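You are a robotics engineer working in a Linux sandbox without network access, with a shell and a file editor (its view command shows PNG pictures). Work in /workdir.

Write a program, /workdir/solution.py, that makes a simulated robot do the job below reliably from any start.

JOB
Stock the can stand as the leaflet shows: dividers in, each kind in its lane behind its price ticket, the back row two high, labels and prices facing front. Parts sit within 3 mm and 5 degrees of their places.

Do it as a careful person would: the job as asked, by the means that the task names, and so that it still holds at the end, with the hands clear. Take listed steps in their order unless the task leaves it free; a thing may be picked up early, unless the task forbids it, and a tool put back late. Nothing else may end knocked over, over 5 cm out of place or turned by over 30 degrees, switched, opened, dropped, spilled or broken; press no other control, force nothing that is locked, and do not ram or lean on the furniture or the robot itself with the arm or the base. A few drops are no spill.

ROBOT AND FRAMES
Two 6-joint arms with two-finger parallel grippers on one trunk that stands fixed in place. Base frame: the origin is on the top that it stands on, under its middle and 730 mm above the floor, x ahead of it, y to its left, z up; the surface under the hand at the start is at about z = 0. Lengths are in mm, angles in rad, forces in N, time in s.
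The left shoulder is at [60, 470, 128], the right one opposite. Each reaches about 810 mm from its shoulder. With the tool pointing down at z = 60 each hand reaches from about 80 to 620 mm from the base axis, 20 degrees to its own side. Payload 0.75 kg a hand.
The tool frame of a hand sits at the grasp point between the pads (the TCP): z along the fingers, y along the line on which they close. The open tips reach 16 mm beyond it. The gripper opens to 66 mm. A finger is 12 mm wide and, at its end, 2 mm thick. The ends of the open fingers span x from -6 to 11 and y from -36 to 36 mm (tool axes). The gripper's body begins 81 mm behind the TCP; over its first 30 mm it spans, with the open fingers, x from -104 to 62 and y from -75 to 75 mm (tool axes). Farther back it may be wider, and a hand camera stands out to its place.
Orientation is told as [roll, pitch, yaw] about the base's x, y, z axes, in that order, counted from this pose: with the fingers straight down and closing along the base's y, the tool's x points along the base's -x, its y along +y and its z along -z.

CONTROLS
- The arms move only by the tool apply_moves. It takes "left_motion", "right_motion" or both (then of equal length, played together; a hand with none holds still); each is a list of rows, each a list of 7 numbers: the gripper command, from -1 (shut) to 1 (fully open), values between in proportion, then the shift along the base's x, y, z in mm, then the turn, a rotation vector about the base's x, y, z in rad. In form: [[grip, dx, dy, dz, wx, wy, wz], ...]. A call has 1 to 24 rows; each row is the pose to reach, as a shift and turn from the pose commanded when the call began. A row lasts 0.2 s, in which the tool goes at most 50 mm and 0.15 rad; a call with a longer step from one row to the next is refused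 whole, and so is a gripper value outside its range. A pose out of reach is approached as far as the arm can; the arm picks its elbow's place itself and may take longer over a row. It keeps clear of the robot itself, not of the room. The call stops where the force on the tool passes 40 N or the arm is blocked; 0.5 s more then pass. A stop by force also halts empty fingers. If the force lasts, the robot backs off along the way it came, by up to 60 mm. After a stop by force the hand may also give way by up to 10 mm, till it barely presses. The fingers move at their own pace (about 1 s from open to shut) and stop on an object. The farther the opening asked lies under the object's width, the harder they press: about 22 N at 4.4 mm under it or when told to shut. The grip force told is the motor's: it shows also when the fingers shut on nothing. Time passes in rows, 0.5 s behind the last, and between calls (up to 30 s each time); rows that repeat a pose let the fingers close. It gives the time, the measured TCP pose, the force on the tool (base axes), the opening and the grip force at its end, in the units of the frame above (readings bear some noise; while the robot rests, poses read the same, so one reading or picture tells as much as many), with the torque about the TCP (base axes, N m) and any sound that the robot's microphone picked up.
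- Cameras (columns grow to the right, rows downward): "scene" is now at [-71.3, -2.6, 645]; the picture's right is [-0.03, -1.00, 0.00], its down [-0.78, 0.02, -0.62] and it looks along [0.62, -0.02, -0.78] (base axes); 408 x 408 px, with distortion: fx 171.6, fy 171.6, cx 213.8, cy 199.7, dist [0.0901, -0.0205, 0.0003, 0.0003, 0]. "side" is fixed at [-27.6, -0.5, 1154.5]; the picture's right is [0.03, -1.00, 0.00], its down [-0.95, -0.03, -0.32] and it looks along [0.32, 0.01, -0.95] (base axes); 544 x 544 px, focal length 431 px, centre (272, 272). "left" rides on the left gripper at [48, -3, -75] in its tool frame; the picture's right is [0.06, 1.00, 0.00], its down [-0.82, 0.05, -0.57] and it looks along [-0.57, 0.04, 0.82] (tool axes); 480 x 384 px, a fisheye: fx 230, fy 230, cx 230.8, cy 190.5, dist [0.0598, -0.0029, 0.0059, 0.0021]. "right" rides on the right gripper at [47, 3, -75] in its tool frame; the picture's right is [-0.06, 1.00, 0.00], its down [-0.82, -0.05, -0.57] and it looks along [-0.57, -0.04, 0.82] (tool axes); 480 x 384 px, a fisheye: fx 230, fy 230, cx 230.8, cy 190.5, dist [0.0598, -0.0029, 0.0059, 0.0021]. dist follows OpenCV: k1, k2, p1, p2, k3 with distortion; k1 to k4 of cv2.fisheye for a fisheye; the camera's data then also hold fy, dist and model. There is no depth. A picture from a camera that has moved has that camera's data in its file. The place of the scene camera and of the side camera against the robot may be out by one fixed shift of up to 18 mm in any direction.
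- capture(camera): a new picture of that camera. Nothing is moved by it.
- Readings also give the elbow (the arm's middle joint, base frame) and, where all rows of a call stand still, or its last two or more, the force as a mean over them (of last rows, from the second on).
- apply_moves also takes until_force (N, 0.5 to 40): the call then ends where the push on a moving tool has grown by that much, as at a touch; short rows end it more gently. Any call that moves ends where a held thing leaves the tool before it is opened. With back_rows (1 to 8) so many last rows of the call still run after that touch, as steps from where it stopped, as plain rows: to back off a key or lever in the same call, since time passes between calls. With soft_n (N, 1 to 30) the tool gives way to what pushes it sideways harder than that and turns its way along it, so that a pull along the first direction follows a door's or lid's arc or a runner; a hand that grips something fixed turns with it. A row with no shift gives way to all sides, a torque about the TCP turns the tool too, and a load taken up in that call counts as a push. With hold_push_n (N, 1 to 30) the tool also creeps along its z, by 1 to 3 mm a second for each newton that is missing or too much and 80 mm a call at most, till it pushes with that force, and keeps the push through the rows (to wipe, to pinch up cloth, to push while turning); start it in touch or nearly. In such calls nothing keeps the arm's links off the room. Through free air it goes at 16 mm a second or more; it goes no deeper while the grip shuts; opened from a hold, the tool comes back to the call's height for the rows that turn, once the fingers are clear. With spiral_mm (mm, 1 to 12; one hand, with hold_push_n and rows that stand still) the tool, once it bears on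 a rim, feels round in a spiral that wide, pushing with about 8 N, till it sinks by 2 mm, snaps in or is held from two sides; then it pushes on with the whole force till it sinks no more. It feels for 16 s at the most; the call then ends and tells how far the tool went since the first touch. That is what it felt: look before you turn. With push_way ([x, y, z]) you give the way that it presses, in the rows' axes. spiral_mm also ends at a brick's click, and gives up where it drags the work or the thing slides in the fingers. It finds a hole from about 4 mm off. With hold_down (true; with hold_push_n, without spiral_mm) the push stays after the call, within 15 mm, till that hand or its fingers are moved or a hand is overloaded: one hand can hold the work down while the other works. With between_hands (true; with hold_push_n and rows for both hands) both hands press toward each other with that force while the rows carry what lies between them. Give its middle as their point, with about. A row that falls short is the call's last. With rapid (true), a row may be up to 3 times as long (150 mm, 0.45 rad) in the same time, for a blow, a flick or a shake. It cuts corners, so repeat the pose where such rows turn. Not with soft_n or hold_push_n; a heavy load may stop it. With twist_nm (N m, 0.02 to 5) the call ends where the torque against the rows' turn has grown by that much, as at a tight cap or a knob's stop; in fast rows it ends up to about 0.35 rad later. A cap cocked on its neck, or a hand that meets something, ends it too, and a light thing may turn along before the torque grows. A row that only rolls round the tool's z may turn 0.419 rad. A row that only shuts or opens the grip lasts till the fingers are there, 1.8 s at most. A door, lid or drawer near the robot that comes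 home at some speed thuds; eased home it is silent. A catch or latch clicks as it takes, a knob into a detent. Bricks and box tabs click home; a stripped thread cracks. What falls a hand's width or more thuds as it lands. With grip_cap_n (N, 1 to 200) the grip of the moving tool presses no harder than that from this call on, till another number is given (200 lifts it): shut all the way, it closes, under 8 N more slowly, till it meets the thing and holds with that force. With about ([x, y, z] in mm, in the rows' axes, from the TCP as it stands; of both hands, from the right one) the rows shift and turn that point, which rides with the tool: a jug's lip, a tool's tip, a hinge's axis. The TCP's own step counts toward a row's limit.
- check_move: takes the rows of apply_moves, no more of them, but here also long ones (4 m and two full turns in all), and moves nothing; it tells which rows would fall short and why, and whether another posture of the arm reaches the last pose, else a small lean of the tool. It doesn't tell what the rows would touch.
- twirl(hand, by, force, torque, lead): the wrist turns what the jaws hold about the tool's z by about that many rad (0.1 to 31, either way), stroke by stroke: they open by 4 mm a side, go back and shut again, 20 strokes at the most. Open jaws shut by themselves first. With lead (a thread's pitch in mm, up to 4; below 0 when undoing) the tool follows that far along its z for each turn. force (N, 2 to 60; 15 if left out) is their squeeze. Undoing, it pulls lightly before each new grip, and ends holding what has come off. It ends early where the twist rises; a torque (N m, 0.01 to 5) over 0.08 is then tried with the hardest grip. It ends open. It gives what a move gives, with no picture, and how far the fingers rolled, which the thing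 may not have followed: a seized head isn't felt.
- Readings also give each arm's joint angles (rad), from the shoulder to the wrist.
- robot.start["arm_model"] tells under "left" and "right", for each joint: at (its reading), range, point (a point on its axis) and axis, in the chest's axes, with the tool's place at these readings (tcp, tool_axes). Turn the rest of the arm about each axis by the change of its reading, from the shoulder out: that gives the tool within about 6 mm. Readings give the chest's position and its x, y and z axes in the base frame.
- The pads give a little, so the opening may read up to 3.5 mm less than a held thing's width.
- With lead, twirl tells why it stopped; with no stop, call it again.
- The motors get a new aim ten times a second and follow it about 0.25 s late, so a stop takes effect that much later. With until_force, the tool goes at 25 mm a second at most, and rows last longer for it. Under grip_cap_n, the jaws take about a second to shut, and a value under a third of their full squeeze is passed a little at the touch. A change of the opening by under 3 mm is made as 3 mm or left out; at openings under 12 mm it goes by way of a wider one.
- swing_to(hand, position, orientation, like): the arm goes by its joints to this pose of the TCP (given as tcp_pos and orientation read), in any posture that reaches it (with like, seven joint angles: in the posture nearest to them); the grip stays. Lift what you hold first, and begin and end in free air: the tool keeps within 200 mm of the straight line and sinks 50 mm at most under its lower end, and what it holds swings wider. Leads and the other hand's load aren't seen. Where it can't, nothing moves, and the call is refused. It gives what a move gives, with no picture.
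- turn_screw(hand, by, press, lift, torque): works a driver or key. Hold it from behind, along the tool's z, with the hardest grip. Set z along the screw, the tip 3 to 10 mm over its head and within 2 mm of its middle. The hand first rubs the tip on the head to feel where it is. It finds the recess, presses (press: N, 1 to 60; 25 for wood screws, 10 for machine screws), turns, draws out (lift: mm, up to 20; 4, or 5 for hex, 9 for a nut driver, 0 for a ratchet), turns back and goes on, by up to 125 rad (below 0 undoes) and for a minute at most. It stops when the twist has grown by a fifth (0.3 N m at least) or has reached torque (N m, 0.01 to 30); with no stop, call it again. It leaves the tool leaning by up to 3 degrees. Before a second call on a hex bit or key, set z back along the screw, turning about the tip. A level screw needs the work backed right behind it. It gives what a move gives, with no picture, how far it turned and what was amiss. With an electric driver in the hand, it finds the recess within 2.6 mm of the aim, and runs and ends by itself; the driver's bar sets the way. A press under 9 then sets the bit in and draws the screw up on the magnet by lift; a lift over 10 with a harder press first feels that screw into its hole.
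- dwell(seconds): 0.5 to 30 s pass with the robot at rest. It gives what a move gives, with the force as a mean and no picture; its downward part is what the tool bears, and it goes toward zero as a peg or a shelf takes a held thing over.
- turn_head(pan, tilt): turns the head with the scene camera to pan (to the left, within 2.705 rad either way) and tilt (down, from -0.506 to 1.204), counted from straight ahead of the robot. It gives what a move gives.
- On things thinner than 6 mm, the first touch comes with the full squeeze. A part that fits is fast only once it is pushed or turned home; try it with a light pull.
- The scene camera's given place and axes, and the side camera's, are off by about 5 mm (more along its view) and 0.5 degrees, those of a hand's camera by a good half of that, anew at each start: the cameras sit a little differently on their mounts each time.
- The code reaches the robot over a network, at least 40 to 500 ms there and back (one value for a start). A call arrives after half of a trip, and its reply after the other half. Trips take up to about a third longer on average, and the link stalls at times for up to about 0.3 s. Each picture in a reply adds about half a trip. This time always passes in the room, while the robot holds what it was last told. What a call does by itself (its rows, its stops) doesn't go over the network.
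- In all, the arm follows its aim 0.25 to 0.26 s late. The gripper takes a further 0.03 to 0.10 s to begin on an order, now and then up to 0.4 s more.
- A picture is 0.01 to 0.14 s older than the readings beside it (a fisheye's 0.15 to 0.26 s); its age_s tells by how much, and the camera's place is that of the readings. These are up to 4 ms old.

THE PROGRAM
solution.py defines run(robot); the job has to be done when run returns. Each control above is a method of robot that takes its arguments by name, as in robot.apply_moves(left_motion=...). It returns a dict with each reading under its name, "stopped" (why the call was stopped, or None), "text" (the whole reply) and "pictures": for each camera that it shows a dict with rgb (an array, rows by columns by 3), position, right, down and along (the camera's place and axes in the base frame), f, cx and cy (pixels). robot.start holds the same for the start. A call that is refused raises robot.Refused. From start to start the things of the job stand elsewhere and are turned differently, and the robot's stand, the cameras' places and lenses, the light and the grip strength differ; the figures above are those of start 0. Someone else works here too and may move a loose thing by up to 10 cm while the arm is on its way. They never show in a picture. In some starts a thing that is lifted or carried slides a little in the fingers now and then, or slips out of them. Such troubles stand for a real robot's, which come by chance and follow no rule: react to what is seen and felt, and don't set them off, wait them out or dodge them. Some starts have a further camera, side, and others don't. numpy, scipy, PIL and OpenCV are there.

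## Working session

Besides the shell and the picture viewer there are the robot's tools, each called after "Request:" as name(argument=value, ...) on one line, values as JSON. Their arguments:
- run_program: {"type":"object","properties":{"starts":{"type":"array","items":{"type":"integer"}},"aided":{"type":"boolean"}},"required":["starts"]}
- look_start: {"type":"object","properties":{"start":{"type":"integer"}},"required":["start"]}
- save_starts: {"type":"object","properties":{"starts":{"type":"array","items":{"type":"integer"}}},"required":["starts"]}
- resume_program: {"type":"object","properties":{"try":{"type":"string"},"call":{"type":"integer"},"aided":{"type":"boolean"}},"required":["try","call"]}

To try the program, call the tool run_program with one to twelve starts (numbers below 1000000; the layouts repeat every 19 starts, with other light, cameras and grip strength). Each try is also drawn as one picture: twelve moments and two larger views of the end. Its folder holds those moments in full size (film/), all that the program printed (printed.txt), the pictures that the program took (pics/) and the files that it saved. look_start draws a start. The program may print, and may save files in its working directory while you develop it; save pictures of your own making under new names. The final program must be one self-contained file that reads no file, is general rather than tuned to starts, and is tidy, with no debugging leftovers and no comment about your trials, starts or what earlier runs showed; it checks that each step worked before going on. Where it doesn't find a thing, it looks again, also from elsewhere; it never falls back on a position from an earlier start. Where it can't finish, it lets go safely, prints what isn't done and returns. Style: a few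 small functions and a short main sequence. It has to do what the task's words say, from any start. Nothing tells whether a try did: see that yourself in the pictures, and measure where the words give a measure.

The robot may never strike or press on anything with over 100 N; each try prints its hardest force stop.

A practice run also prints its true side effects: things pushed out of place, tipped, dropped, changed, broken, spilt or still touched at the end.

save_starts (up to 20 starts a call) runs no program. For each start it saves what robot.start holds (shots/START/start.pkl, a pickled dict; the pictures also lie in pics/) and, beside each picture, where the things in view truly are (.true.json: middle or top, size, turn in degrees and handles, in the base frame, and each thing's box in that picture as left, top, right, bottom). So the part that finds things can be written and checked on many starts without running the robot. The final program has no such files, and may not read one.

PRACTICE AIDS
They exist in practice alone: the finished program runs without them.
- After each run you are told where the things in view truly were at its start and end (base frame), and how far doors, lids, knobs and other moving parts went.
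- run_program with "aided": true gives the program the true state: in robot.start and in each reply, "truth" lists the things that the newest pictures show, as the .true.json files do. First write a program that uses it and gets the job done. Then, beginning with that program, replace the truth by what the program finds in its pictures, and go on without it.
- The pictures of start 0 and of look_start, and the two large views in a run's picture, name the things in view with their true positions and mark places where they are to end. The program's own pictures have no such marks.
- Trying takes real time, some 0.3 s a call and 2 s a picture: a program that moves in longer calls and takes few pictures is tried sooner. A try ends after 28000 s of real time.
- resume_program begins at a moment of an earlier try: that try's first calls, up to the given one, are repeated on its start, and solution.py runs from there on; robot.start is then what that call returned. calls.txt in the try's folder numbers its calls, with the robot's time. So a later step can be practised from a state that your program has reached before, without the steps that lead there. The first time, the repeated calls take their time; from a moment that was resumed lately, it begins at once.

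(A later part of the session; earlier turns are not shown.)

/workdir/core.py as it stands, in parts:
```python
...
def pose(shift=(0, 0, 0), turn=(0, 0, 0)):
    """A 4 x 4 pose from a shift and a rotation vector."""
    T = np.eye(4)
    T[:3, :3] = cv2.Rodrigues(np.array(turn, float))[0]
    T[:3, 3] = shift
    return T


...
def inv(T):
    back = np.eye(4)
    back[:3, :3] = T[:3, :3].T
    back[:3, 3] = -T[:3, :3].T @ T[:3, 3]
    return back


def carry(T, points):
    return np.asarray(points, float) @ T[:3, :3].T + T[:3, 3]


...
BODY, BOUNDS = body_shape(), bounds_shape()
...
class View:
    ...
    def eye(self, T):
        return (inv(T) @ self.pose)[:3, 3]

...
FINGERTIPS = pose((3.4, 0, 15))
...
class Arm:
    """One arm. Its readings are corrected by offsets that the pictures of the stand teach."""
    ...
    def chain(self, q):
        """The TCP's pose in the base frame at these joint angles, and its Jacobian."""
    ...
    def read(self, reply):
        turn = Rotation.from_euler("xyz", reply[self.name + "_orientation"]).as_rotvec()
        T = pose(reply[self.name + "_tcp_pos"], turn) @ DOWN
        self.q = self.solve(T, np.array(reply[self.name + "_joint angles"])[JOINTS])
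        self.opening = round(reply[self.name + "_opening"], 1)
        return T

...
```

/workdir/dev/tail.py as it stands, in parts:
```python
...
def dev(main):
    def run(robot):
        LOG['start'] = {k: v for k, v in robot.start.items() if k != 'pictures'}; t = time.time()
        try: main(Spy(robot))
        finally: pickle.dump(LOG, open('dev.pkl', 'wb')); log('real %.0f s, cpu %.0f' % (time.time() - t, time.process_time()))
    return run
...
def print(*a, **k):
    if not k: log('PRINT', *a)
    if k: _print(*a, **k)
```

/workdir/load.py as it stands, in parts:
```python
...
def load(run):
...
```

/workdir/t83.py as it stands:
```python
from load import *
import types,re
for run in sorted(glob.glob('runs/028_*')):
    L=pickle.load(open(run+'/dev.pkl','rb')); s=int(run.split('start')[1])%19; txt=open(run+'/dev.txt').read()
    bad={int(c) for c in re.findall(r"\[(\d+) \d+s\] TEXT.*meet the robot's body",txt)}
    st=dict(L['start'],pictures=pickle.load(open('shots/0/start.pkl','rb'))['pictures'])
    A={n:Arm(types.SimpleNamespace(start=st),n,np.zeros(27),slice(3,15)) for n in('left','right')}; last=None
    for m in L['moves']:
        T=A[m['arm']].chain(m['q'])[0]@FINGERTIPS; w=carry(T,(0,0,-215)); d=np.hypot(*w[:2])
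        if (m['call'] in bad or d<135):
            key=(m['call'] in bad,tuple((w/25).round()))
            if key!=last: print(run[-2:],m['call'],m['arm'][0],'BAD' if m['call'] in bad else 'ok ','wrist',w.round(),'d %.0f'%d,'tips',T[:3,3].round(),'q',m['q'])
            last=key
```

```bash
cd /workdir && ./lg 028_start32 418 452 look 230; echo ......; ./lg 028_start32 503 524 look 230; python3 t83.py 2>&1 | grep BAD
```

```text
[418] glide left [-124.5 161.9 53. ] miss [-1.1 0.1 2. -0.3 0.3 0.3] op 52.2 F [-1.3, -3.8, -5.3]
[419] hold sup 0.74 amt 128 op 52.2 step [0.5 0. -0.4 0. 0.1 -0. ] pose [-87.7 170.7 60.2 120.6 13.4 -119.8] TRUE [116. 131. 62.] yaw 193 tilt 89 z 26.0
[419] PUT
[420] TEXT ["left hand out of reach, approached as far as the arm can: row 5 (row 5: the arm would meet the robot's body; short by 18.0 mm and 0.105 rad)"]
[421] glide left [-77.5 -84.2 61.1] miss [-40.8 208.6 41. 50.1 -62.3 -32.3] op 52.2 F [1.7, 8.2, -3.3]
[422] hold sup 0.74 amt 128 op 52.2 step [0.3 0. -0.2 0. 0.3 -0. ] pose [-81.1 138.2 99.7 103.9 16.2 -125.4] TRUE [125. 94. 110.] yaw 194 tilt 78 z 66.0
[424] TEXT ["left hand out of reach, approached as far as the arm can: row 7 (row 7: the arm would meet the robot's body; short by 5.0 mm and 0.035 rad)"]
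[424] glide left [-77.5 -84.3 45.2] miss [-34.1 210.1 45.1 51.2 -64.1 -32.1] op 52.2 F [-0.2, 8.5, -1.4]
[426] TEXT ["left hand out of reach, approached as far as the arm can: row 11 (row 11: the arm would meet the robot's body; short by 5.0 mm and 0.017 rad)"]
[426] glide left [-77.5 -84.3 45.2] miss [-28.4 207.7 43.5 51.9 -64.7 -31.1] op 52.2 F [-0.4, 4.8, -3.5]
[428] glide left [-77.5 -84.3 45.2] miss [-22.3 204.2 46. 51.5 -64.4 -29.9] op 52.2 F [0.7, 0.1, -1.6]
[430] glide left [-77.5 -84.3 45.2] miss [-18.5 201.4 46.9 51.1 -64.4 -29.3] op 52.2 F [0.2, -4.8, -0.2]
[430] PRINT the left hand does not get to where it is sent
[431] glide left [-96.1 117.1 107.1] miss [-32. 183.6 71.8 48. -63.6 -28.1] op 52.2 F [4.3, 3.1, 0.6]
[432] TEXT ["left hand out of reach, approached as far as the arm can: row 1 (row 1: the arm would meet the robot's body; short by 7.0 mm and 0.052 rad)"]
[433] glide left [-77.5 -84.3 61.2] miss [1.5 116.6 7.2 39.1 -44.4 -16.7] op 52.2 F [-0.6, 3.7, -1.5]
[434] hold sup 0.72 amt 126 op 52.2 step [-6. 0.3 0.9 -0.1 0.2 0.1] pose [-50.3 48.5 50.8 73.3 14.6 -123.2] TRUE [165. -1. 74.] yaw 203 tilt 58 z 23.0
[435] TEXT ["left hand out of reach, approached as far as the arm can: row 5 (row 5: the arm would meet the robot's body; short by 13.0 mm and 0.105 rad)"]
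[435] glide left [-75.3 -80.2 41.1] miss [-0.8 156.2 17.4 55.3 -61.2 -24.7] op 52.2 F [-0.2, -1.9, 0.4]
[436] TEXT ["left hand out of reach, approached as far as the arm can: row 1 (row 1: the arm would meet the robot's body; short by 12.0 mm and 0.105 rad)"]
[437] glide left [-75.3 -80.2 41.1] miss [-1.6 149.4 10.1 52.4 -57.3 -23.2] op 52.2 F [-1.0, 8.7, -3.1]
[438] TEXT ["left hand out of reach, approached as far as the arm can: row 2 (row 2: the arm would meet the robot's body; short by 12.0 mm and 0.122 rad)"]
[439] glide left [-75.3 -80.2 41.1] miss [-3.7 154. 18.7 55.1 -61.9 -24.8] op 52.2 F [1.8, -1.9, -1.8]
[440] TEXT ["left hand out of reach, approached as far as the arm can: row 1 (row 1: the arm would meet the robot's body; short by 11.0 mm and 0.105 rad)"]
[441] glide left [-75.3 -80.2 41.1] miss [-4.5 152.4 17.7 54.4 -60.7 -24.7] op 52.2 F [-0.2, 7.8, -3.6]
[441] PRINT the left hand does not get to where it is sent
[442] TEXT ['stops so far: 1, the hardest at 40 N', 'stopped in row 12 (left hand): the force on the tool passed its limit at 40 N (the readings are from after the stop); the commanded pose is now the measured one']
[442] PRINT the left arm was stopped in row 12 (left hand): the force on the tool passed its limit at 40 N (the readings are from after the stop); the commanded pose is now the measured one
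[442] WITHDRAW
[443] glide left [31.4 235.3 146.9] miss [-1.3 -1.2 -2.6 -1. 0.5 0. ] op 52.2 F [0.2, -4.5, -6.4]
[443] PUT
[444] glide left [-120.7 161.9 49. ] miss [-1.3 -1.7 -3.3 0.2 -0. -0.2] op 52.2 F [0.5, 2.3, -0.2]
[445] hold sup 0.73 amt 125 op 52.2 step [-0.2 0.2 0. -0.1 0. 0.1] pose [-87.8 167.4 45.9 121.4 13.6 -119.8] TRUE [116. 128. 47.] yaw 192 tilt 89 z 11.0
[446] glide left [-120.5 161.9 33.2] miss [-0.1 -0.4 -1.4 0.3 -0.1 -0.4] op 52.2 F [0.5, 3.4, -1.4]
[447] glide left [-120.5 161.9 31.2] miss [-0.7 0.5 -0.6 0.1 0. 0.3] op 52.2 F [0.8, 3.6, -1.0]
[448] hold sup 0.72 amt 125 op 52.2 step [0.1 0.2 -0.1 -0.1 0.3 0.1] pose [-87. 170.1 31.3 121.3 14. -119.4] TRUE [117. 130. 33.] yaw 193 tilt 89 z -3.0
[449] dip 8.6 did [0.5 1.8 -5.9 1.1 -0.3 0. ] at [-86.4 172. 25.4 122.1 15.2 -119.5] Fz 6.2
[449] LET_GO
[451] glide left [-120.6 164.1 65.3] miss [-0.4 -0.7 2.1 -0.3 -0.2 0.3] op 63.0 F [-0.9, -3.5, -4.0]
......
[503] glide left [-125.2 162.2 52.4] miss [-1.2 -0.3 2.7 -0.5 0.3 0.2] op 52.2 F [-0.7, -5.9, -4.6]
[504] hold sup 0.77 amt 128 op 52.2 step [0.4 0.2 -0.4 -0. -0.4 0. ] pose [-87.8 171. 61.1 120.5 13.3 -119.7] TRUE [116. 131. 62.] yaw 193 tilt 89 z 26.0
[504] PUT
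[505] TEXT ["left hand out of reach, approached as far as the arm can: row 5 (row 5: the arm would meet the robot's body; short by 19.0 mm and 0.122 rad)", 'stops so far: 1, the hardest at 40 N']
[506] glide left [-78. -84.9 61.8] miss [-41.3 211.8 38.7 50.1 -62.7 -32.6] op 52.2 F [-1.1, 8.3, -2.3]
[507] hold sup 0.74 amt 128 op 52.2 step [0.1 0.2 -0.1 -0.1 0.1 0.1] pose [-81.1 140.1 98.9 104.2 15.8 -125.6] TRUE [125. 96. 109.] yaw 193 tilt 78 z 65.0
[509] TEXT ["left hand out of reach, approached as far as the arm can: row 10 (row 10: the arm would meet the robot's body; short by 4.0 mm and 0.017 rad)", 'stops so far: 1, the hardest at 40 N']
[509] glide left [-78. -85. 45.9] miss [-34.6 210.9 39.8 50.7 -63.6 -31.9] op 52.2 F [0.0, 5.7, -2.9]
[511] TEXT ["left hand out of reach, approached as far as the arm can: row 10 (row 10: the arm would meet the robot's body; short by 4.0 mm and 0.017 rad)", 'stops so far: 1, the hardest at 40 N']
[511] glide left [-78. -85. 45.9] miss [-28. 208.8 41.3 51.1 -63.9 -30.9] op 52.2 F [-0.1, 5.4, -2.6]
[513] glide left [-78. -85. 45.9] miss [-21.4 205.5 41.6 50.7 -63.9 -29.8] op 52.2 F [1.4, 1.9, -1.9]
[515] glide left [-78. -85. 45.9] miss [-18.3 203.3 43. 50.4 -64. -28.9] op 52.2 F [-0.8, 1.1, -0.4]
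[515] PRINT the left hand does not get to where it is sent
[516] TEXT ["left hand out of reach, approached as far as the arm can: row 19 (row 19: the arm would meet the robot's body; short by 39.0 mm and 0.105 rad)", 'stops so far: 1, the hardest at 40 N']
[516] glide left [-96.4 118.3 103.9] miss [45. 224.6 67.9 54.8 -56.9 -17.7] op 52.2 F [2.1, 3.4, -4.5]
[517] TEXT ["left hand out of reach, approached as far as the arm can: row 1 (row 1: the arm would meet the robot's body; short by 24.0 mm and 0.122 rad)", 'stops so far: 1, the hardest at 40 N']
[518] glide left [-78. -85. 61.9] miss [23.8 208.1 -19.1 49.7 -49.2 -23.3] op 52.2 F [-0.9, 5.5, -1.1]
[519] hold sup 0.75 amt 128 op 52.2 step [-0.1 0.2 0.1 -0.1 -0.1 0.1] pose [-20.6 144.1 33.8 86. 23.6 -124. ] TRUE [191. 93. 50.] yaw 202 tilt 68 z 1.0
[520] TEXT ['stops so far: 2, the hardest at 40 N', 'stopped in row 10 (left hand): the force on the tool passed its limit at 40 N (the readings are from after the stop); the commanded pose is now the measured one']
[520] PRINT the left arm was stopped in row 10 (left hand): the force on the tool passed its limit at 40 N (the readings are from after the stop); the commanded pose is now the measured one
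[521] glide left [-42.4 238.1 81.7] miss [0.1 1.2 -3. 0. 0.4 0.5] op 52.2 F [-0.7, -4.0, -4.7]
[523] glide left [-77.9 -84.9 61.9] miss [2.7 2.2 -4.8 1.1 -0.5 -0.7] op 52.2 F [-5.6, 11.6, -0.6]
[524] hold sup 0.66 amt 128 op 52.2 step [-0.3 0.2 0.3 -0.1 -0.8 0.1] pose [-73.3 -77.3 17.6 0.4 0.5 -120.6] TRUE [174. -107. 62.] yaw 211 tilt 1 z 17.0
19 111 r BAD wrist [ 21. -81. 235.] d 83 tips [155. -36.  72.] q [ 1.7  0.3  1.9 -0.9  1.  -0.9]
19 116 r BAD wrist [ 27. -88. 226.] d 93 tips [160. -45.  62.] q [ 1.7  0.3  1.9 -0.9  1.  -0.9]
19 120 r BAD wrist [ 27. -89. 226.] d 93 tips [159. -43.  63.] q [ 1.7  0.3  1.9 -0.9  1.  -0.9]
19 123 r BAD wrist [ 25. -87. 227.] d 91 tips [157. -35.  66.] q [ 1.7  0.3  1.9 -0.9  0.9 -0.9]
19 127 r BAD wrist [ 26. -89. 229.] d 93 tips [157. -33.  68.] q [ 1.7  0.3  1.9 -0.9  0.9 -0.9]
19 134 r BAD wrist [ 26. -90. 228.] d 94 tips [155. -26.  68.] q [ 1.7  0.3  1.9 -0.9  0.9 -0.9]
19 187 r BAD wrist [ 60. -79. 266.] d 99 tips [154. -42.  77.] q [ 1.6  0.2  1.8 -0.6  1.  -1. ]
19 288 r BAD wrist [ -39. -111.  190.] d 118 tips [111. -73.  42.] q [ 1.8  0.3  2.  -0.9  1.1  2.2]
19 290 r BAD wrist [ -38. -113.  186.] d 119 tips [113. -75.  37.] q [ 1.8  0.3  2.  -1.   1.1  2.2]
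19 291 r BAD wrist [ -38. -111.  188.] d 118 tips [111. -70.  39.] q [ 1.8  0.3  2.  -1.   1.1  2.2]
19 339 r BAD wrist [ -37. -112.  199.] d 118 tips [112. -73.  49.] q [ 1.8  0.3  2.  -0.9  1.1  2.1]
19 341 r BAD wrist [ -38. -115.  195.] d 121 tips [110. -74.  45.] q [ 1.8  0.3  2.  -0.9  1.1  2.1]
19 391 r BAD wrist [ -36. -112.  196.] d 118 tips [113. -72.  46.] q [ 1.8  0.3  2.  -0.9  1.1  2.2]
19 392 r BAD wrist [ -37. -115.  194.] d 121 tips [112. -74.  44.] q [ 1.8  0.3  2.  -0.9  1.1  2.2]
19 569 r BAD wrist [ -17. -107.  213.] d 108 tips [110. -74.  42.] q [ 1.8  0.3  2.  -0.8  1.  -1.1]
19 570 r BAD wrist [ -18. -108.  211.] d 110 tips [109. -76.  41.] q [ 1.8  0.3  2.  -0.8  1.  -1.1]
19 572 r BAD wrist [ -18. -110.  209.] d 111 tips [109. -75.  39.] q [ 1.8  0.3  2.  -0.8  1.  -1.1]
19 630 r BAD wrist [ 28. -68. 293.] d 73 tips [128. -62. 103.] q [ 1.7  0.2  1.7 -0.5  1.2 -1.1]
19 634 r BAD wrist [ 25. -66. 280.] d 71 tips [129. -60.  92.] q [ 1.7  0.3  1.7 -0.5  1.2 -1.1]
19 643 r BAD wrist [ 24. -62. 286.] d 66 tips [132. -52. 100.] q [ 1.7  0.3  1.7 -0.6  1.2 -1.2]
19 769 r BAD wrist [ 26. -69. 292.] d 74 tips [127. -62. 102.] q [ 1.7  0.2  1.7 -0.5  1.2 -1.1]
19 773 r BAD wrist [ 24. -68. 278.] d 72 tips [128. -61.  90.] q [ 1.7  0.3  1.8 -0.5  1.2 -1.1]
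19 831 r BAD wrist [  23. -105.  318.] d 107 tips [  73. -117.  109.] q [ 1.7  0.1  1.8 -0.2  1.3 -0.3]
19 846 r BAD wrist [  25. -110.  301.] d 113 tips [  53. -126.   89.] q [ 1.7  0.1  1.9 -0.1  1.3 -0.2]
19 850 r BAD wrist [  21. -114.  296.] d 116 tips [  46. -133.   83.] q [ 1.7  0.1  1.9 -0.1  1.2 -0.2]
19 883 r BAD wrist [ -18. -419.  152.] d 420 tips [  55. -240.   59.] q [ 2.5 -0.3  3.  -1.6  1.1  2.8]
19 975 r BAD wrist [-42. -92. 273.] d 101 tips [ 92. -92. 104.] q [ 1.8  0.2  1.8 -0.7  1.4 -0.5]
19 980 r BAD wrist [-39. -91. 257.] d 98 tips [ 98. -90.  91.] q [ 1.8  0.3  1.8 -0.7  1.3 -0.5]
19 1274 l BAD wrist [-21.  32. 290.] d 38 tips [ 99.   2. 114.] q [ 1.7  0.4  1.5 -0.6  1.3  1.3]
19 1277 l BAD wrist [-22.  30. 293.] d 38 tips [ 98.   2. 117.] q [ 1.7  0.4  1.5 -0.6  1.3  1.3]
19 1329 l BAD wrist [-33.  43. 294.] d 54 tips [ 93.  12. 123.] q [ 1.8  0.3  1.6 -0.7  1.3  1.3]
19 1380 l BAD wrist [-31.  81. 312.] d 87 tips [ 96.  48. 142.] q [ 1.8  0.2  1.7 -0.7  1.3  1.3]
19 1381 l BAD wrist [-34.  83. 314.] d 90 tips [ 94.  50. 146.] q [ 1.8  0.2  1.7 -0.7  1.3  1.3]
19 1427 l BAD wrist [-44.  91. 307.] d 102 tips [ 92.  56. 144.] q [ 1.8  0.2  1.7 -0.7  1.3  1.4]
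22 372 l BAD wrist [ 84. -11. 227.] d 85 tips [193. -48.  46.] q [ 1.5  0.6  1.5 -0.6  1.  -1.7]
22 381 l BAD wrist [ 88. -10. 225.] d 89 tips [196. -46.  43.] q [ 1.5  0.6  1.5 -0.6  1.  -1.7]
22 388 l BAD wrist [ 88.  -9. 226.] d 88 tips [195. -48.  43.] q [ 1.5  0.6  1.5 -0.6  1.  -1.7]
22 390 l BAD wrist [ 88.  -9. 225.] d 89 tips [196. -50.  43.] q [ 1.5  0.6  1.5 -0.6  1.  -1.7]
22 395 l BAD wrist [ 87.  -9. 226.] d 87 tips [195. -50.  45.] q [ 1.5  0.5  1.5 -0.6  1.  -1.7]
22 397 l BAD wrist [ 89.  -9. 225.] d 89 tips [197. -49.  43.] q [ 1.5  0.6  1.5 -0.6  1.  -1.7]
22 402 l BAD wrist [ 87. -10. 226.] d 87 tips [193. -51.  44.] q [ 1.5  0.6  1.5 -0.6  1.  -1.7]
22 404 l BAD wrist [ 89.  -9. 224.] d 89 tips [196. -50.  42.] q [ 1.5  0.6  1.5 -0.6  1.  -1.7]
28 543 r BAD wrist [ 87.  27. 188.] d 91 tips [215. -15.  21.] q [ 1.5  0.7  1.4 -0.7  1.3 -1.1]
28 549 r BAD wrist [ 87.  27. 186.] d 91 tips [215. -15.  18.] q [ 1.5  0.7  1.4 -0.7  1.3 -1.1]
32 424 l BAD wrist [ 32.  67. 275.] d 74 tips [133.  99.  88.] q [ 1.6  0.3  1.8 -0.5  1.4 -1. ]
32 435 l BAD wrist [ 70.   4. 241.] d 70 tips [169.  49.  56.] q [ 1.6  0.5  1.5 -0.5  1.4 -0.9]
32 509 l BAD wrist [ 32.  67. 271.] d 74 tips [132.  99.  83.] q [ 1.6  0.3  1.8 -0.5  1.3 -1. ]
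32 516 l BAD wrist [ -8. 265. 125.] d 265 tips [194. 319. 170.] q [ 1.9  0.2  2.6 -1.1  1.9 -0.8]
```

```bash
cd /workdir && ls runs/028_start19/ runs/028_start19/film | head -40; cat load.py | head -40
```

```text
runs/028_start19/:
calls.txt
dev.pkl
dev.txt
film
film.png
pics
printed.txt
solution.py

runs/028_start19/film:
00_0s.png
01_54s.png
02_163s.png
03_265s.png
04_545s.png
05_909s.png
06_1263s.png
07_1555s.png
08_2166s.png
09_2700s.png
10_3495s.png
11_3680s.png
import pickle,glob,cv2,numpy as np,os
import core
from core import *
np.set_printoptions(precision=1,suppress=True,linewidth=170)
SH=dict(STAND=STAND,CAN=CAN,DIVIDER=DIVIDER,TICKET=TICKET)
def load(run):
    L=pickle.load(open(run+'/dev.pkl','rb'))
    fs=sorted([f for f in glob.glob(run+'/pics/*.png') if not os.path.basename(f).startswith('000_')],key=lambda f:int(os.path.basename(f).split('_')[0]))
    fs=fs[len(fs)-len(L['views']):]
    for f,v in zip(fs,L['views']):
        assert v['cam'] in f; v['file']=f
    for cam in 'left','right':
        R=[r for r in L['views'] if 'mount' in r and r['cam']==cam]
        if len(R)>2:
            w=colour_cast([view(r) for r in R[:3]])
            for r in R[3:]: r['white']=w
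    return L
def view(rec):
    p=dict(rec['pic']); p['rgb']=cv2.imread(rec['file'])[...,::-1].copy()
    v=View(p,rec.get('white',1.0))
    if rec.get('pose') is not None: v.pose=rec['pose']
    v.around=[((k,i),SH[s],P,g) if s!="STAND" else (STAND,STAND,P,g) for i,(s,P,g,k) in enumerate(rec["around"]) if s in SH]
    if 'mount' in rec:
        v.in_hand=[('arm',finger_shape(rec['opening']),inv(rec['mount']),1.5)]
        if rec.get('held'): v.in_hand.append(('held',SH[rec['held'][0]],inv(rec['mount'])@rec['held'][1],2.0))
    v.rec=rec
    return v
def draw(v,items,scale=2,flip=True,text=None):
    im=cv2.resize(v.rgb[...,::-1],None,fx=scale,fy=scale,interpolation=cv2.INTER_CUBIC)
    for shape,T,col in items:
        s=shape.edges(v.eye(T))[:,0]
        for u in v.pixels(T,s):
            x,y=((u+.5)*scale-.5).round().astype(int)
            if 0<=x<im.shape[1] and 0<=y<im.shape[0]: im[y,x]=col
    if flip and v.fisheye: im=im[::-1,::-1].copy()
    if text: cv2.putText(im,text,(3,14),cv2.FONT_HERSHEY_SIMPLEX,0.5,(0,255,255),1)
    return im
KINDS={'herring can':'blue','pineapple can':'yellow','tomato paste can':'red','baked beans can':'green'}
def truth_parts(truth,base):
    out=[]
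```

View /workdir/start0/pics/000_side.png

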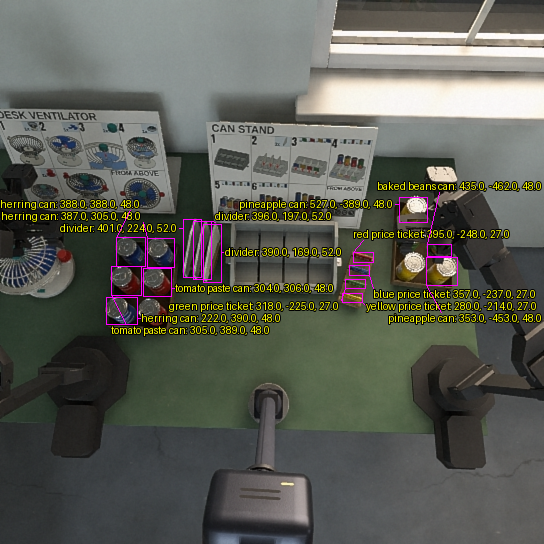

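```bash
cd /workdir && cat > t84.py <<'E'
from load import *
import types,re
rows=[]
for run in sorted(glob.glob('runs/02[678]_*')):
    if not os.path.exists(run+'/dev.pkl'): continue
    L=pickle.load(open(run+'/dev.pkl','rb')); txt=open(run+'/dev.txt').read()
    bad={int(c) for c in re.findall(r"\[(\d+) \d+s\] TEXT.*meet the robot's body",txt)}
    st=dict(L['start'],pictures=pickle.load(open('shots/0/start.pkl','rb'))['pictures'])
    A={n:Arm(types.SimpleNamespace(start=st),n,np.zeros(27),slice(3,15)) for n in('left','right')}
    for m in L['moves']:
        a=A[m['arm']]; T=a.chain(m['q'])[0]@FINGERTIPS; w=carry(T,(0,0,-215))
        if np.hypot(*w[:2])<220 or m['call'] in bad:
            # elbow
            q=m['q']; X=np.eye(4)
            for point,axis,turn in list(zip(a.points,a.axes,q-a.zero))[:2]:
                J=pose(point,axis*turn); J[:3,3]-=J[:3,:3]@point; X=X@J
            rows.append((run[5:],m['call'],m['arm'],m['call'] in bad,T,carry(X,a.points[2])))
pickle.dump(rows,open('post.pkl','wb'))
def post(P):
    a,b=np.array([0,0,0.]),np.array([-80,0,620.]); u=(b-a)/np.linalg.norm(b-a); d=P-a
    return np.linalg.norm(d-np.outer(d@u,u),axis=1)
for r in rows:
    if r[3]:
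        T,e=r[4:]; w=carry(T,(0,0,-215))
        fore=post(np.linspace(w,e,30)).min(); axis=post(carry(T,np.linspace((0,0,-215),(0,0,-90),10))).min(); body=post(carry(T,BODY.shell)).min()
        f=np.linspace(w,e,30); i=post(f).argmin()
        print(r[0],r[1],r[2][0],'wrist %.0f fore %.0f (at %d) axis %.0f body %.0f'%(post(w[None])[0],fore,i,axis,body),'post in tool',carry(inv(T),(-80*w[2]/620,0,w[2])).round())
print(len(rows))
E
python3 t84.py
```

```text
026_start3 571 r wrist 580 fore 438 (at 29) axis 523 body 411 post in tool [-475.  238.   19.]
026_start3 572 r wrist 579 fore 438 (at 29) axis 523 body 410 post in tool [-474.  239.   19.]
026_start3 616 r wrist 579 fore 439 (at 29) axis 523 body 410 post in tool [-475.  237.   17.]
026_start3 617 r wrist 579 fore 439 (at 29) axis 523 body 410 post in tool [-475.  237.   18.]
026_start3 661 r wrist 579 fore 436 (at 29) axis 523 body 410 post in tool [-475.  238.   17.]
026_start3 662 r wrist 578 fore 436 (at 29) axis 522 body 409 post in tool [-473.  238.   20.]
026_start3 663 r wrist 578 fore 436 (at 29) axis 521 body 409 post in tool [-473.  238.   20.]
026_start3 664 r wrist 578 fore 436 (at 29) axis 521 body 409 post in tool [-473.  238.   21.]
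026_start3 706 r wrist 577 fore 438 (at 29) axis 521 body 409 post in tool [-473.  238.   17.]
026_start3 707 r wrist 578 fore 438 (at 29) axis 521 body 409 post in tool [-473.  239.   19.]
026_start3 708 r wrist 578 fore 438 (at 29) axis 521 body 409 post in tool [-473.  239.   19.]
026_start3 752 r wrist 599 fore 435 (at 29) axis 530 body 425 post in tool [-462.  234.   87.]
026_start3 753 r wrist 598 fore 435 (at 29) axis 529 body 425 post in tool [-458.  235.   92.]
026_start3 754 r wrist 598 fore 433 (at 29) axis 527 body 424 post in tool [-454.  234.   96.]
026_start3 755 r wrist 597 fore 433 (at 29) axis 527 body 423 post in tool [-453.  235.   96.]
026_start3 797 r wrist 599 fore 437 (at 29) axis 531 body 425 post in tool [-461.  237.   86.]
026_start3 798 r wrist 599 fore 437 (at 29) axis 531 body 425 post in tool [-461.  238.   87.]
026_start3 799 r wrist 599 fore 437 (at 29) axis 530 body 425 post in tool [-460.  237.   87.]
028_start19 111 r wrist 95 fore 95 (at 0) axis 95 body 8 post in tool [ -53.  -78. -230.]
028_start19 113 r wrist 99 fore 99 (at 0) axis 99 body 5 post in tool [ -54.  -82. -230.]
028_start19 114 r wrist 102 fore 102 (at 0) axis 102 body 8 post in tool [ -56.  -83. -231.]
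028_start19 116 r wrist 105 fore 105 (at 0) axis 105 body 10 post in tool [ -57.  -86. -232.]
028_start19 120 r wrist 105 fore 105 (at 0) axis 105 body 9 post in tool [ -57.  -87. -230.]
028_start19 121 r wrist 104 fore 104 (at 0) axis 104 body 9 post in tool [ -57.  -86. -231.]
028_start19 122 r wrist 104 fore 104 (at 0) axis 104 body 6 post in tool [ -56.  -87. -228.]
028_start19 123 r wrist 103 fore 103 (at 0) axis 103 body 6 post in tool [ -56.  -86. -228.]
028_start19 127 r wrist 105 fore 105 (at 0) axis 105 body 5 post in tool [ -56.  -88. -225.]
028_start19 128 r wrist 104 fore 104 (at 0) axis 104 body 5 post in tool [ -56.  -87. -226.]
028_start19 129 r wrist 105 fore 105 (at 0) axis 105 body 6 post in tool [ -56.  -88. -225.]
028_start19 134 r wrist 105 fore 105 (at 0) axis 105 body 3 post in tool [ -56.  -89. -222.]
028_start19 135 r wrist 105 fore 105 (at 0) axis 105 body 3 post in tool [ -56.  -89. -222.]
028_start19 136 r wrist 105 fore 105 (at 0) axis 105 body 5 post in tool [ -57.  -88. -221.]
028_start19 187 r wrist 123 fore 123 (at 0) axis 123 body 31 post in tool [-107.  -55. -243.]
028_start19 288 r wrist 112 fore 112 (at 0) axis 102 body 23 post in tool [ -22.  106. -185.]
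028_start19 290 r wrist 114 fore 114 (at 0) axis 105 body 26 post in tool [ -22.  108. -185.]
028_start19 291 r wrist 112 fore 112 (at 0) axis 102 body 22 post in tool [ -23.  105. -184.]
028_start19 339 r wrist 112 fore 112 (at 0) axis 104 body 27 post in tool [ -26.  106. -187.]
028_start19 341 r wrist 116 fore 116 (at 0) axis 106 body 29 post in tool [ -31.  108. -184.]
028_start19 391 r wrist 113 fore 113 (at 0) axis 104 body 26 post in tool [ -25.  106. -186.]
028_start19 392 r wrist 115 fore 115 (at 0) axis 106 body 29 post in tool [ -27.  108. -185.]
028_start19 393 r wrist 115 fore 115 (at 0) axis 105 body 28 post in tool [ -28.  108. -184.]
028_start19 569 r wrist 107 fore 107 (at 0) axis 105 body 27 post in tool [  12. -106. -205.]
028_start19 570 r wrist 108 fore 108 (at 0) axis 106 body 29 post in tool [  14. -107. -204.]
028_start19 572 r wrist 110 fore 110 (at 0) axis 107 body 30 post in tool [  16. -108. -202.]
028_start19 630 r wrist 94 fore 94 (at 0) axis 94 body 8 post in tool [ -69.  -57. -244.]
028_start19 634 r wrist 90 fore 90 (at 0) axis 90 body 6 post in tool [ -63.  -57. -243.]
028_start19 637 r wrist 88 fore 88 (at 0) axis 88 body 7 post in tool [ -61.  -56. -243.]
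028_start19 640 r wrist 88 fore 88 (at 0) axis 88 body 8 post in tool [ -62.  -56. -243.]
028_start19 643 r wrist 87 fore 87 (at 0) axis 87 body 7 post in tool [ -60.  -57. -243.]
028_start19 769 r wrist 94 fore 94 (at 0) axis 94 body 8 post in tool [ -69.  -58. -243.]
028_start19 773 r wrist 90 fore 90 (at 0) axis 90 body 7 post in tool [ -64.  -58. -242.]
028_start19 776 r wrist 89 fore 89 (at 0) axis 89 body 7 post in tool [ -62.  -58. -242.]
028_start19 779 r wrist 88 fore 88 (at 0) axis 88 body 8 post in tool [ -61.  -58. -242.]
028_start19 782 r wrist 86 fore 86 (at 0) axis 86 body 7 post in tool [ -59.  -58. -242.]
028_start19 831 r wrist 123 fore 123 (at 0) axis 123 body 25 post in tool [-121.    2. -236.]
028_start19 846 r wrist 127 fore 127 (at 0) axis 127 body 26 post in tool [-124.   20. -232.]
028_start19 848 r wrist 128 fore 128 (at 0) axis 128 body 26 post in tool [-125.   21. -232.]
028_start19 850 r wrist 129 fore 129 (at 0) axis 129 body 28 post in tool [-127.   19. -232.]
028_start19 883 r wrist 419 fore 419 (at 0) axis 317 body 250 post in tool [-156.  171.  135.]
028_start19 975 r wrist 92 fore 92 (at 0) axis 92 body 10 post in tool [ -45.  -80. -211.]
028_start19 980 r wrist 91 fore 91 (at 0) axis 91 body 9 post in tool [ -44.  -79. -211.]
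028_start19 982 r wrist 91 fore 91 (at 0) axis 90 body 10 post in tool [ -42.  -80. -211.]
028_start19 984 r wrist 90 fore 90 (at 0) axis 90 body 9 post in tool [ -41.  -80. -211.]
028_start19 1274 l wrist 35 fore 35 (at 0) axis 35 body 4 post in tool [  -7.  -34. -220.]
028_start19 1277 l wrist 34 fore 34 (at 0) axis 34 body 4 post in tool [  -7.  -33. -220.]
028_start19 1278 l wrist 36 fore 36 (at 0) axis 36 body 6 post in tool [  -9.  -35. -218.]
028_start19 1279 l wrist 38 fore 38 (at 0) axis 38 body 10 post in tool [ -13.  -36. -217.]
028_start19 1329 l wrist 43 fore 43 (at 0) axis 42 body 12 post in tool [ -21.  -38. -212.]
028_start19 1330 l wrist 63 fore 63 (at 0) axis 63 body 4 post in tool [ -28.  -57. -213.]
028_start19 1380 l wrist 81 fore 81 (at 0) axis 80 body 14 post in tool [ -41.  -70. -208.]
028_start19 1381 l wrist 83 fore 83 (at 0) axis 81 body 13 post in tool [ -45.  -70. -206.]
028_start19 1427 l wrist 92 fore 92 (at 0) axis 86 body 12 post in tool [ -53.  -72. -197.]
028_start22 372 l wrist 113 fore 112 (at 1) axis 113 body 49 post in tool [ -93.   29. -274.]
028_start22 374 l wrist 113 fore 112 (at 1) axis 113 body 49 post in tool [ -93.   29. -274.]
028_start22 375 l wrist 113 fore 113 (at 1) axis 113 body 50 post in tool [ -93.   29. -274.]
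028_start22 376 l wrist 115 fore 114 (at 1) axis 115 body 51 post in tool [ -94.   30. -275.]
028_start22 381 l wrist 117 fore 117 (at 1) axis 117 body 51 post in tool [ -96.   33. -276.]
028_start22 382 l wrist 117 fore 116 (at 1) axis 117 body 51 post in tool [ -96.   33. -276.]
028_start22 383 l wrist 117 fore 116 (at 1) axis 117 body 51 post in tool [ -95.   33. -276.]
028_start22 388 l wrist 116 fore 116 (at 1) axis 116 body 50 post in tool [ -94.   35. -275.]
028_start22 390 l wrist 117 fore 116 (at 1) axis 117 body 51 post in tool [ -95.   35. -275.]
028_start22 391 l wrist 117 fore 116 (at 1) axis 117 body 51 post in tool [ -94.   36. -275.]
028_start22 395 l wrist 115 fore 115 (at 1) axis 115 body 51 post in tool [ -93.   34. -275.]
028_start22 397 l wrist 117 fore 117 (at 1) axis 117 body 53 post in tool [ -96.   33. -276.]
028_start22 398 l wrist 117 fore 116 (at 1) axis 117 body 53 post in tool [ -95.   33. -276.]
028_start22 402 l wrist 115 fore 115 (at 1) axis 115 body 50 post in tool [ -94.   33. -274.]
028_start22 404 l wrist 117 fore 117 (at 1) axis 117 body 52 post in tool [ -96.   33. -275.]
028_start22 405 l wrist 117 fore 116 (at 1) axis 117 body 52 post in tool [ -95.   33. -276.]
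028_start28 543 r wrist 114 fore 111 (at 3) axis 114 body 52 post in tool [ -78.   58. -276.]
028_start28 544 r wrist 114 fore 111 (at 3) axis 114 body 52 post in tool [ -78.   58. -276.]
028_start28 549 r wrist 114 fore 111 (at 3) axis 114 body 52 post in tool [ -78.   58. -276.]
028_start32 424 l wrist 95 fore 95 (at 0) axis 95 body 22 post in tool [ -76.   38. -257.]
028_start32 426 l wrist 94 fore 94 (at 0) axis 94 body 24 post in tool [ -77.   33. -259.]
028_start32 435 l wrist 101 fore 101 (at 0) axis 101 body 28 post in tool [ -77.  -45. -262.]
028_start32 509 l wrist 94 fore 94 (at 0) axis 94 body 21 post in tool [ -76.   39. -256.]
028_start32 511 l wrist 96 fore 96 (at 0) axis 96 body 24 post in tool [ -79.   34. -259.]
028_start32 516 l wrist 265 fore 265 (at 0) axis 265 body 225 post in tool [ 148.  207. -290.]
2212
```

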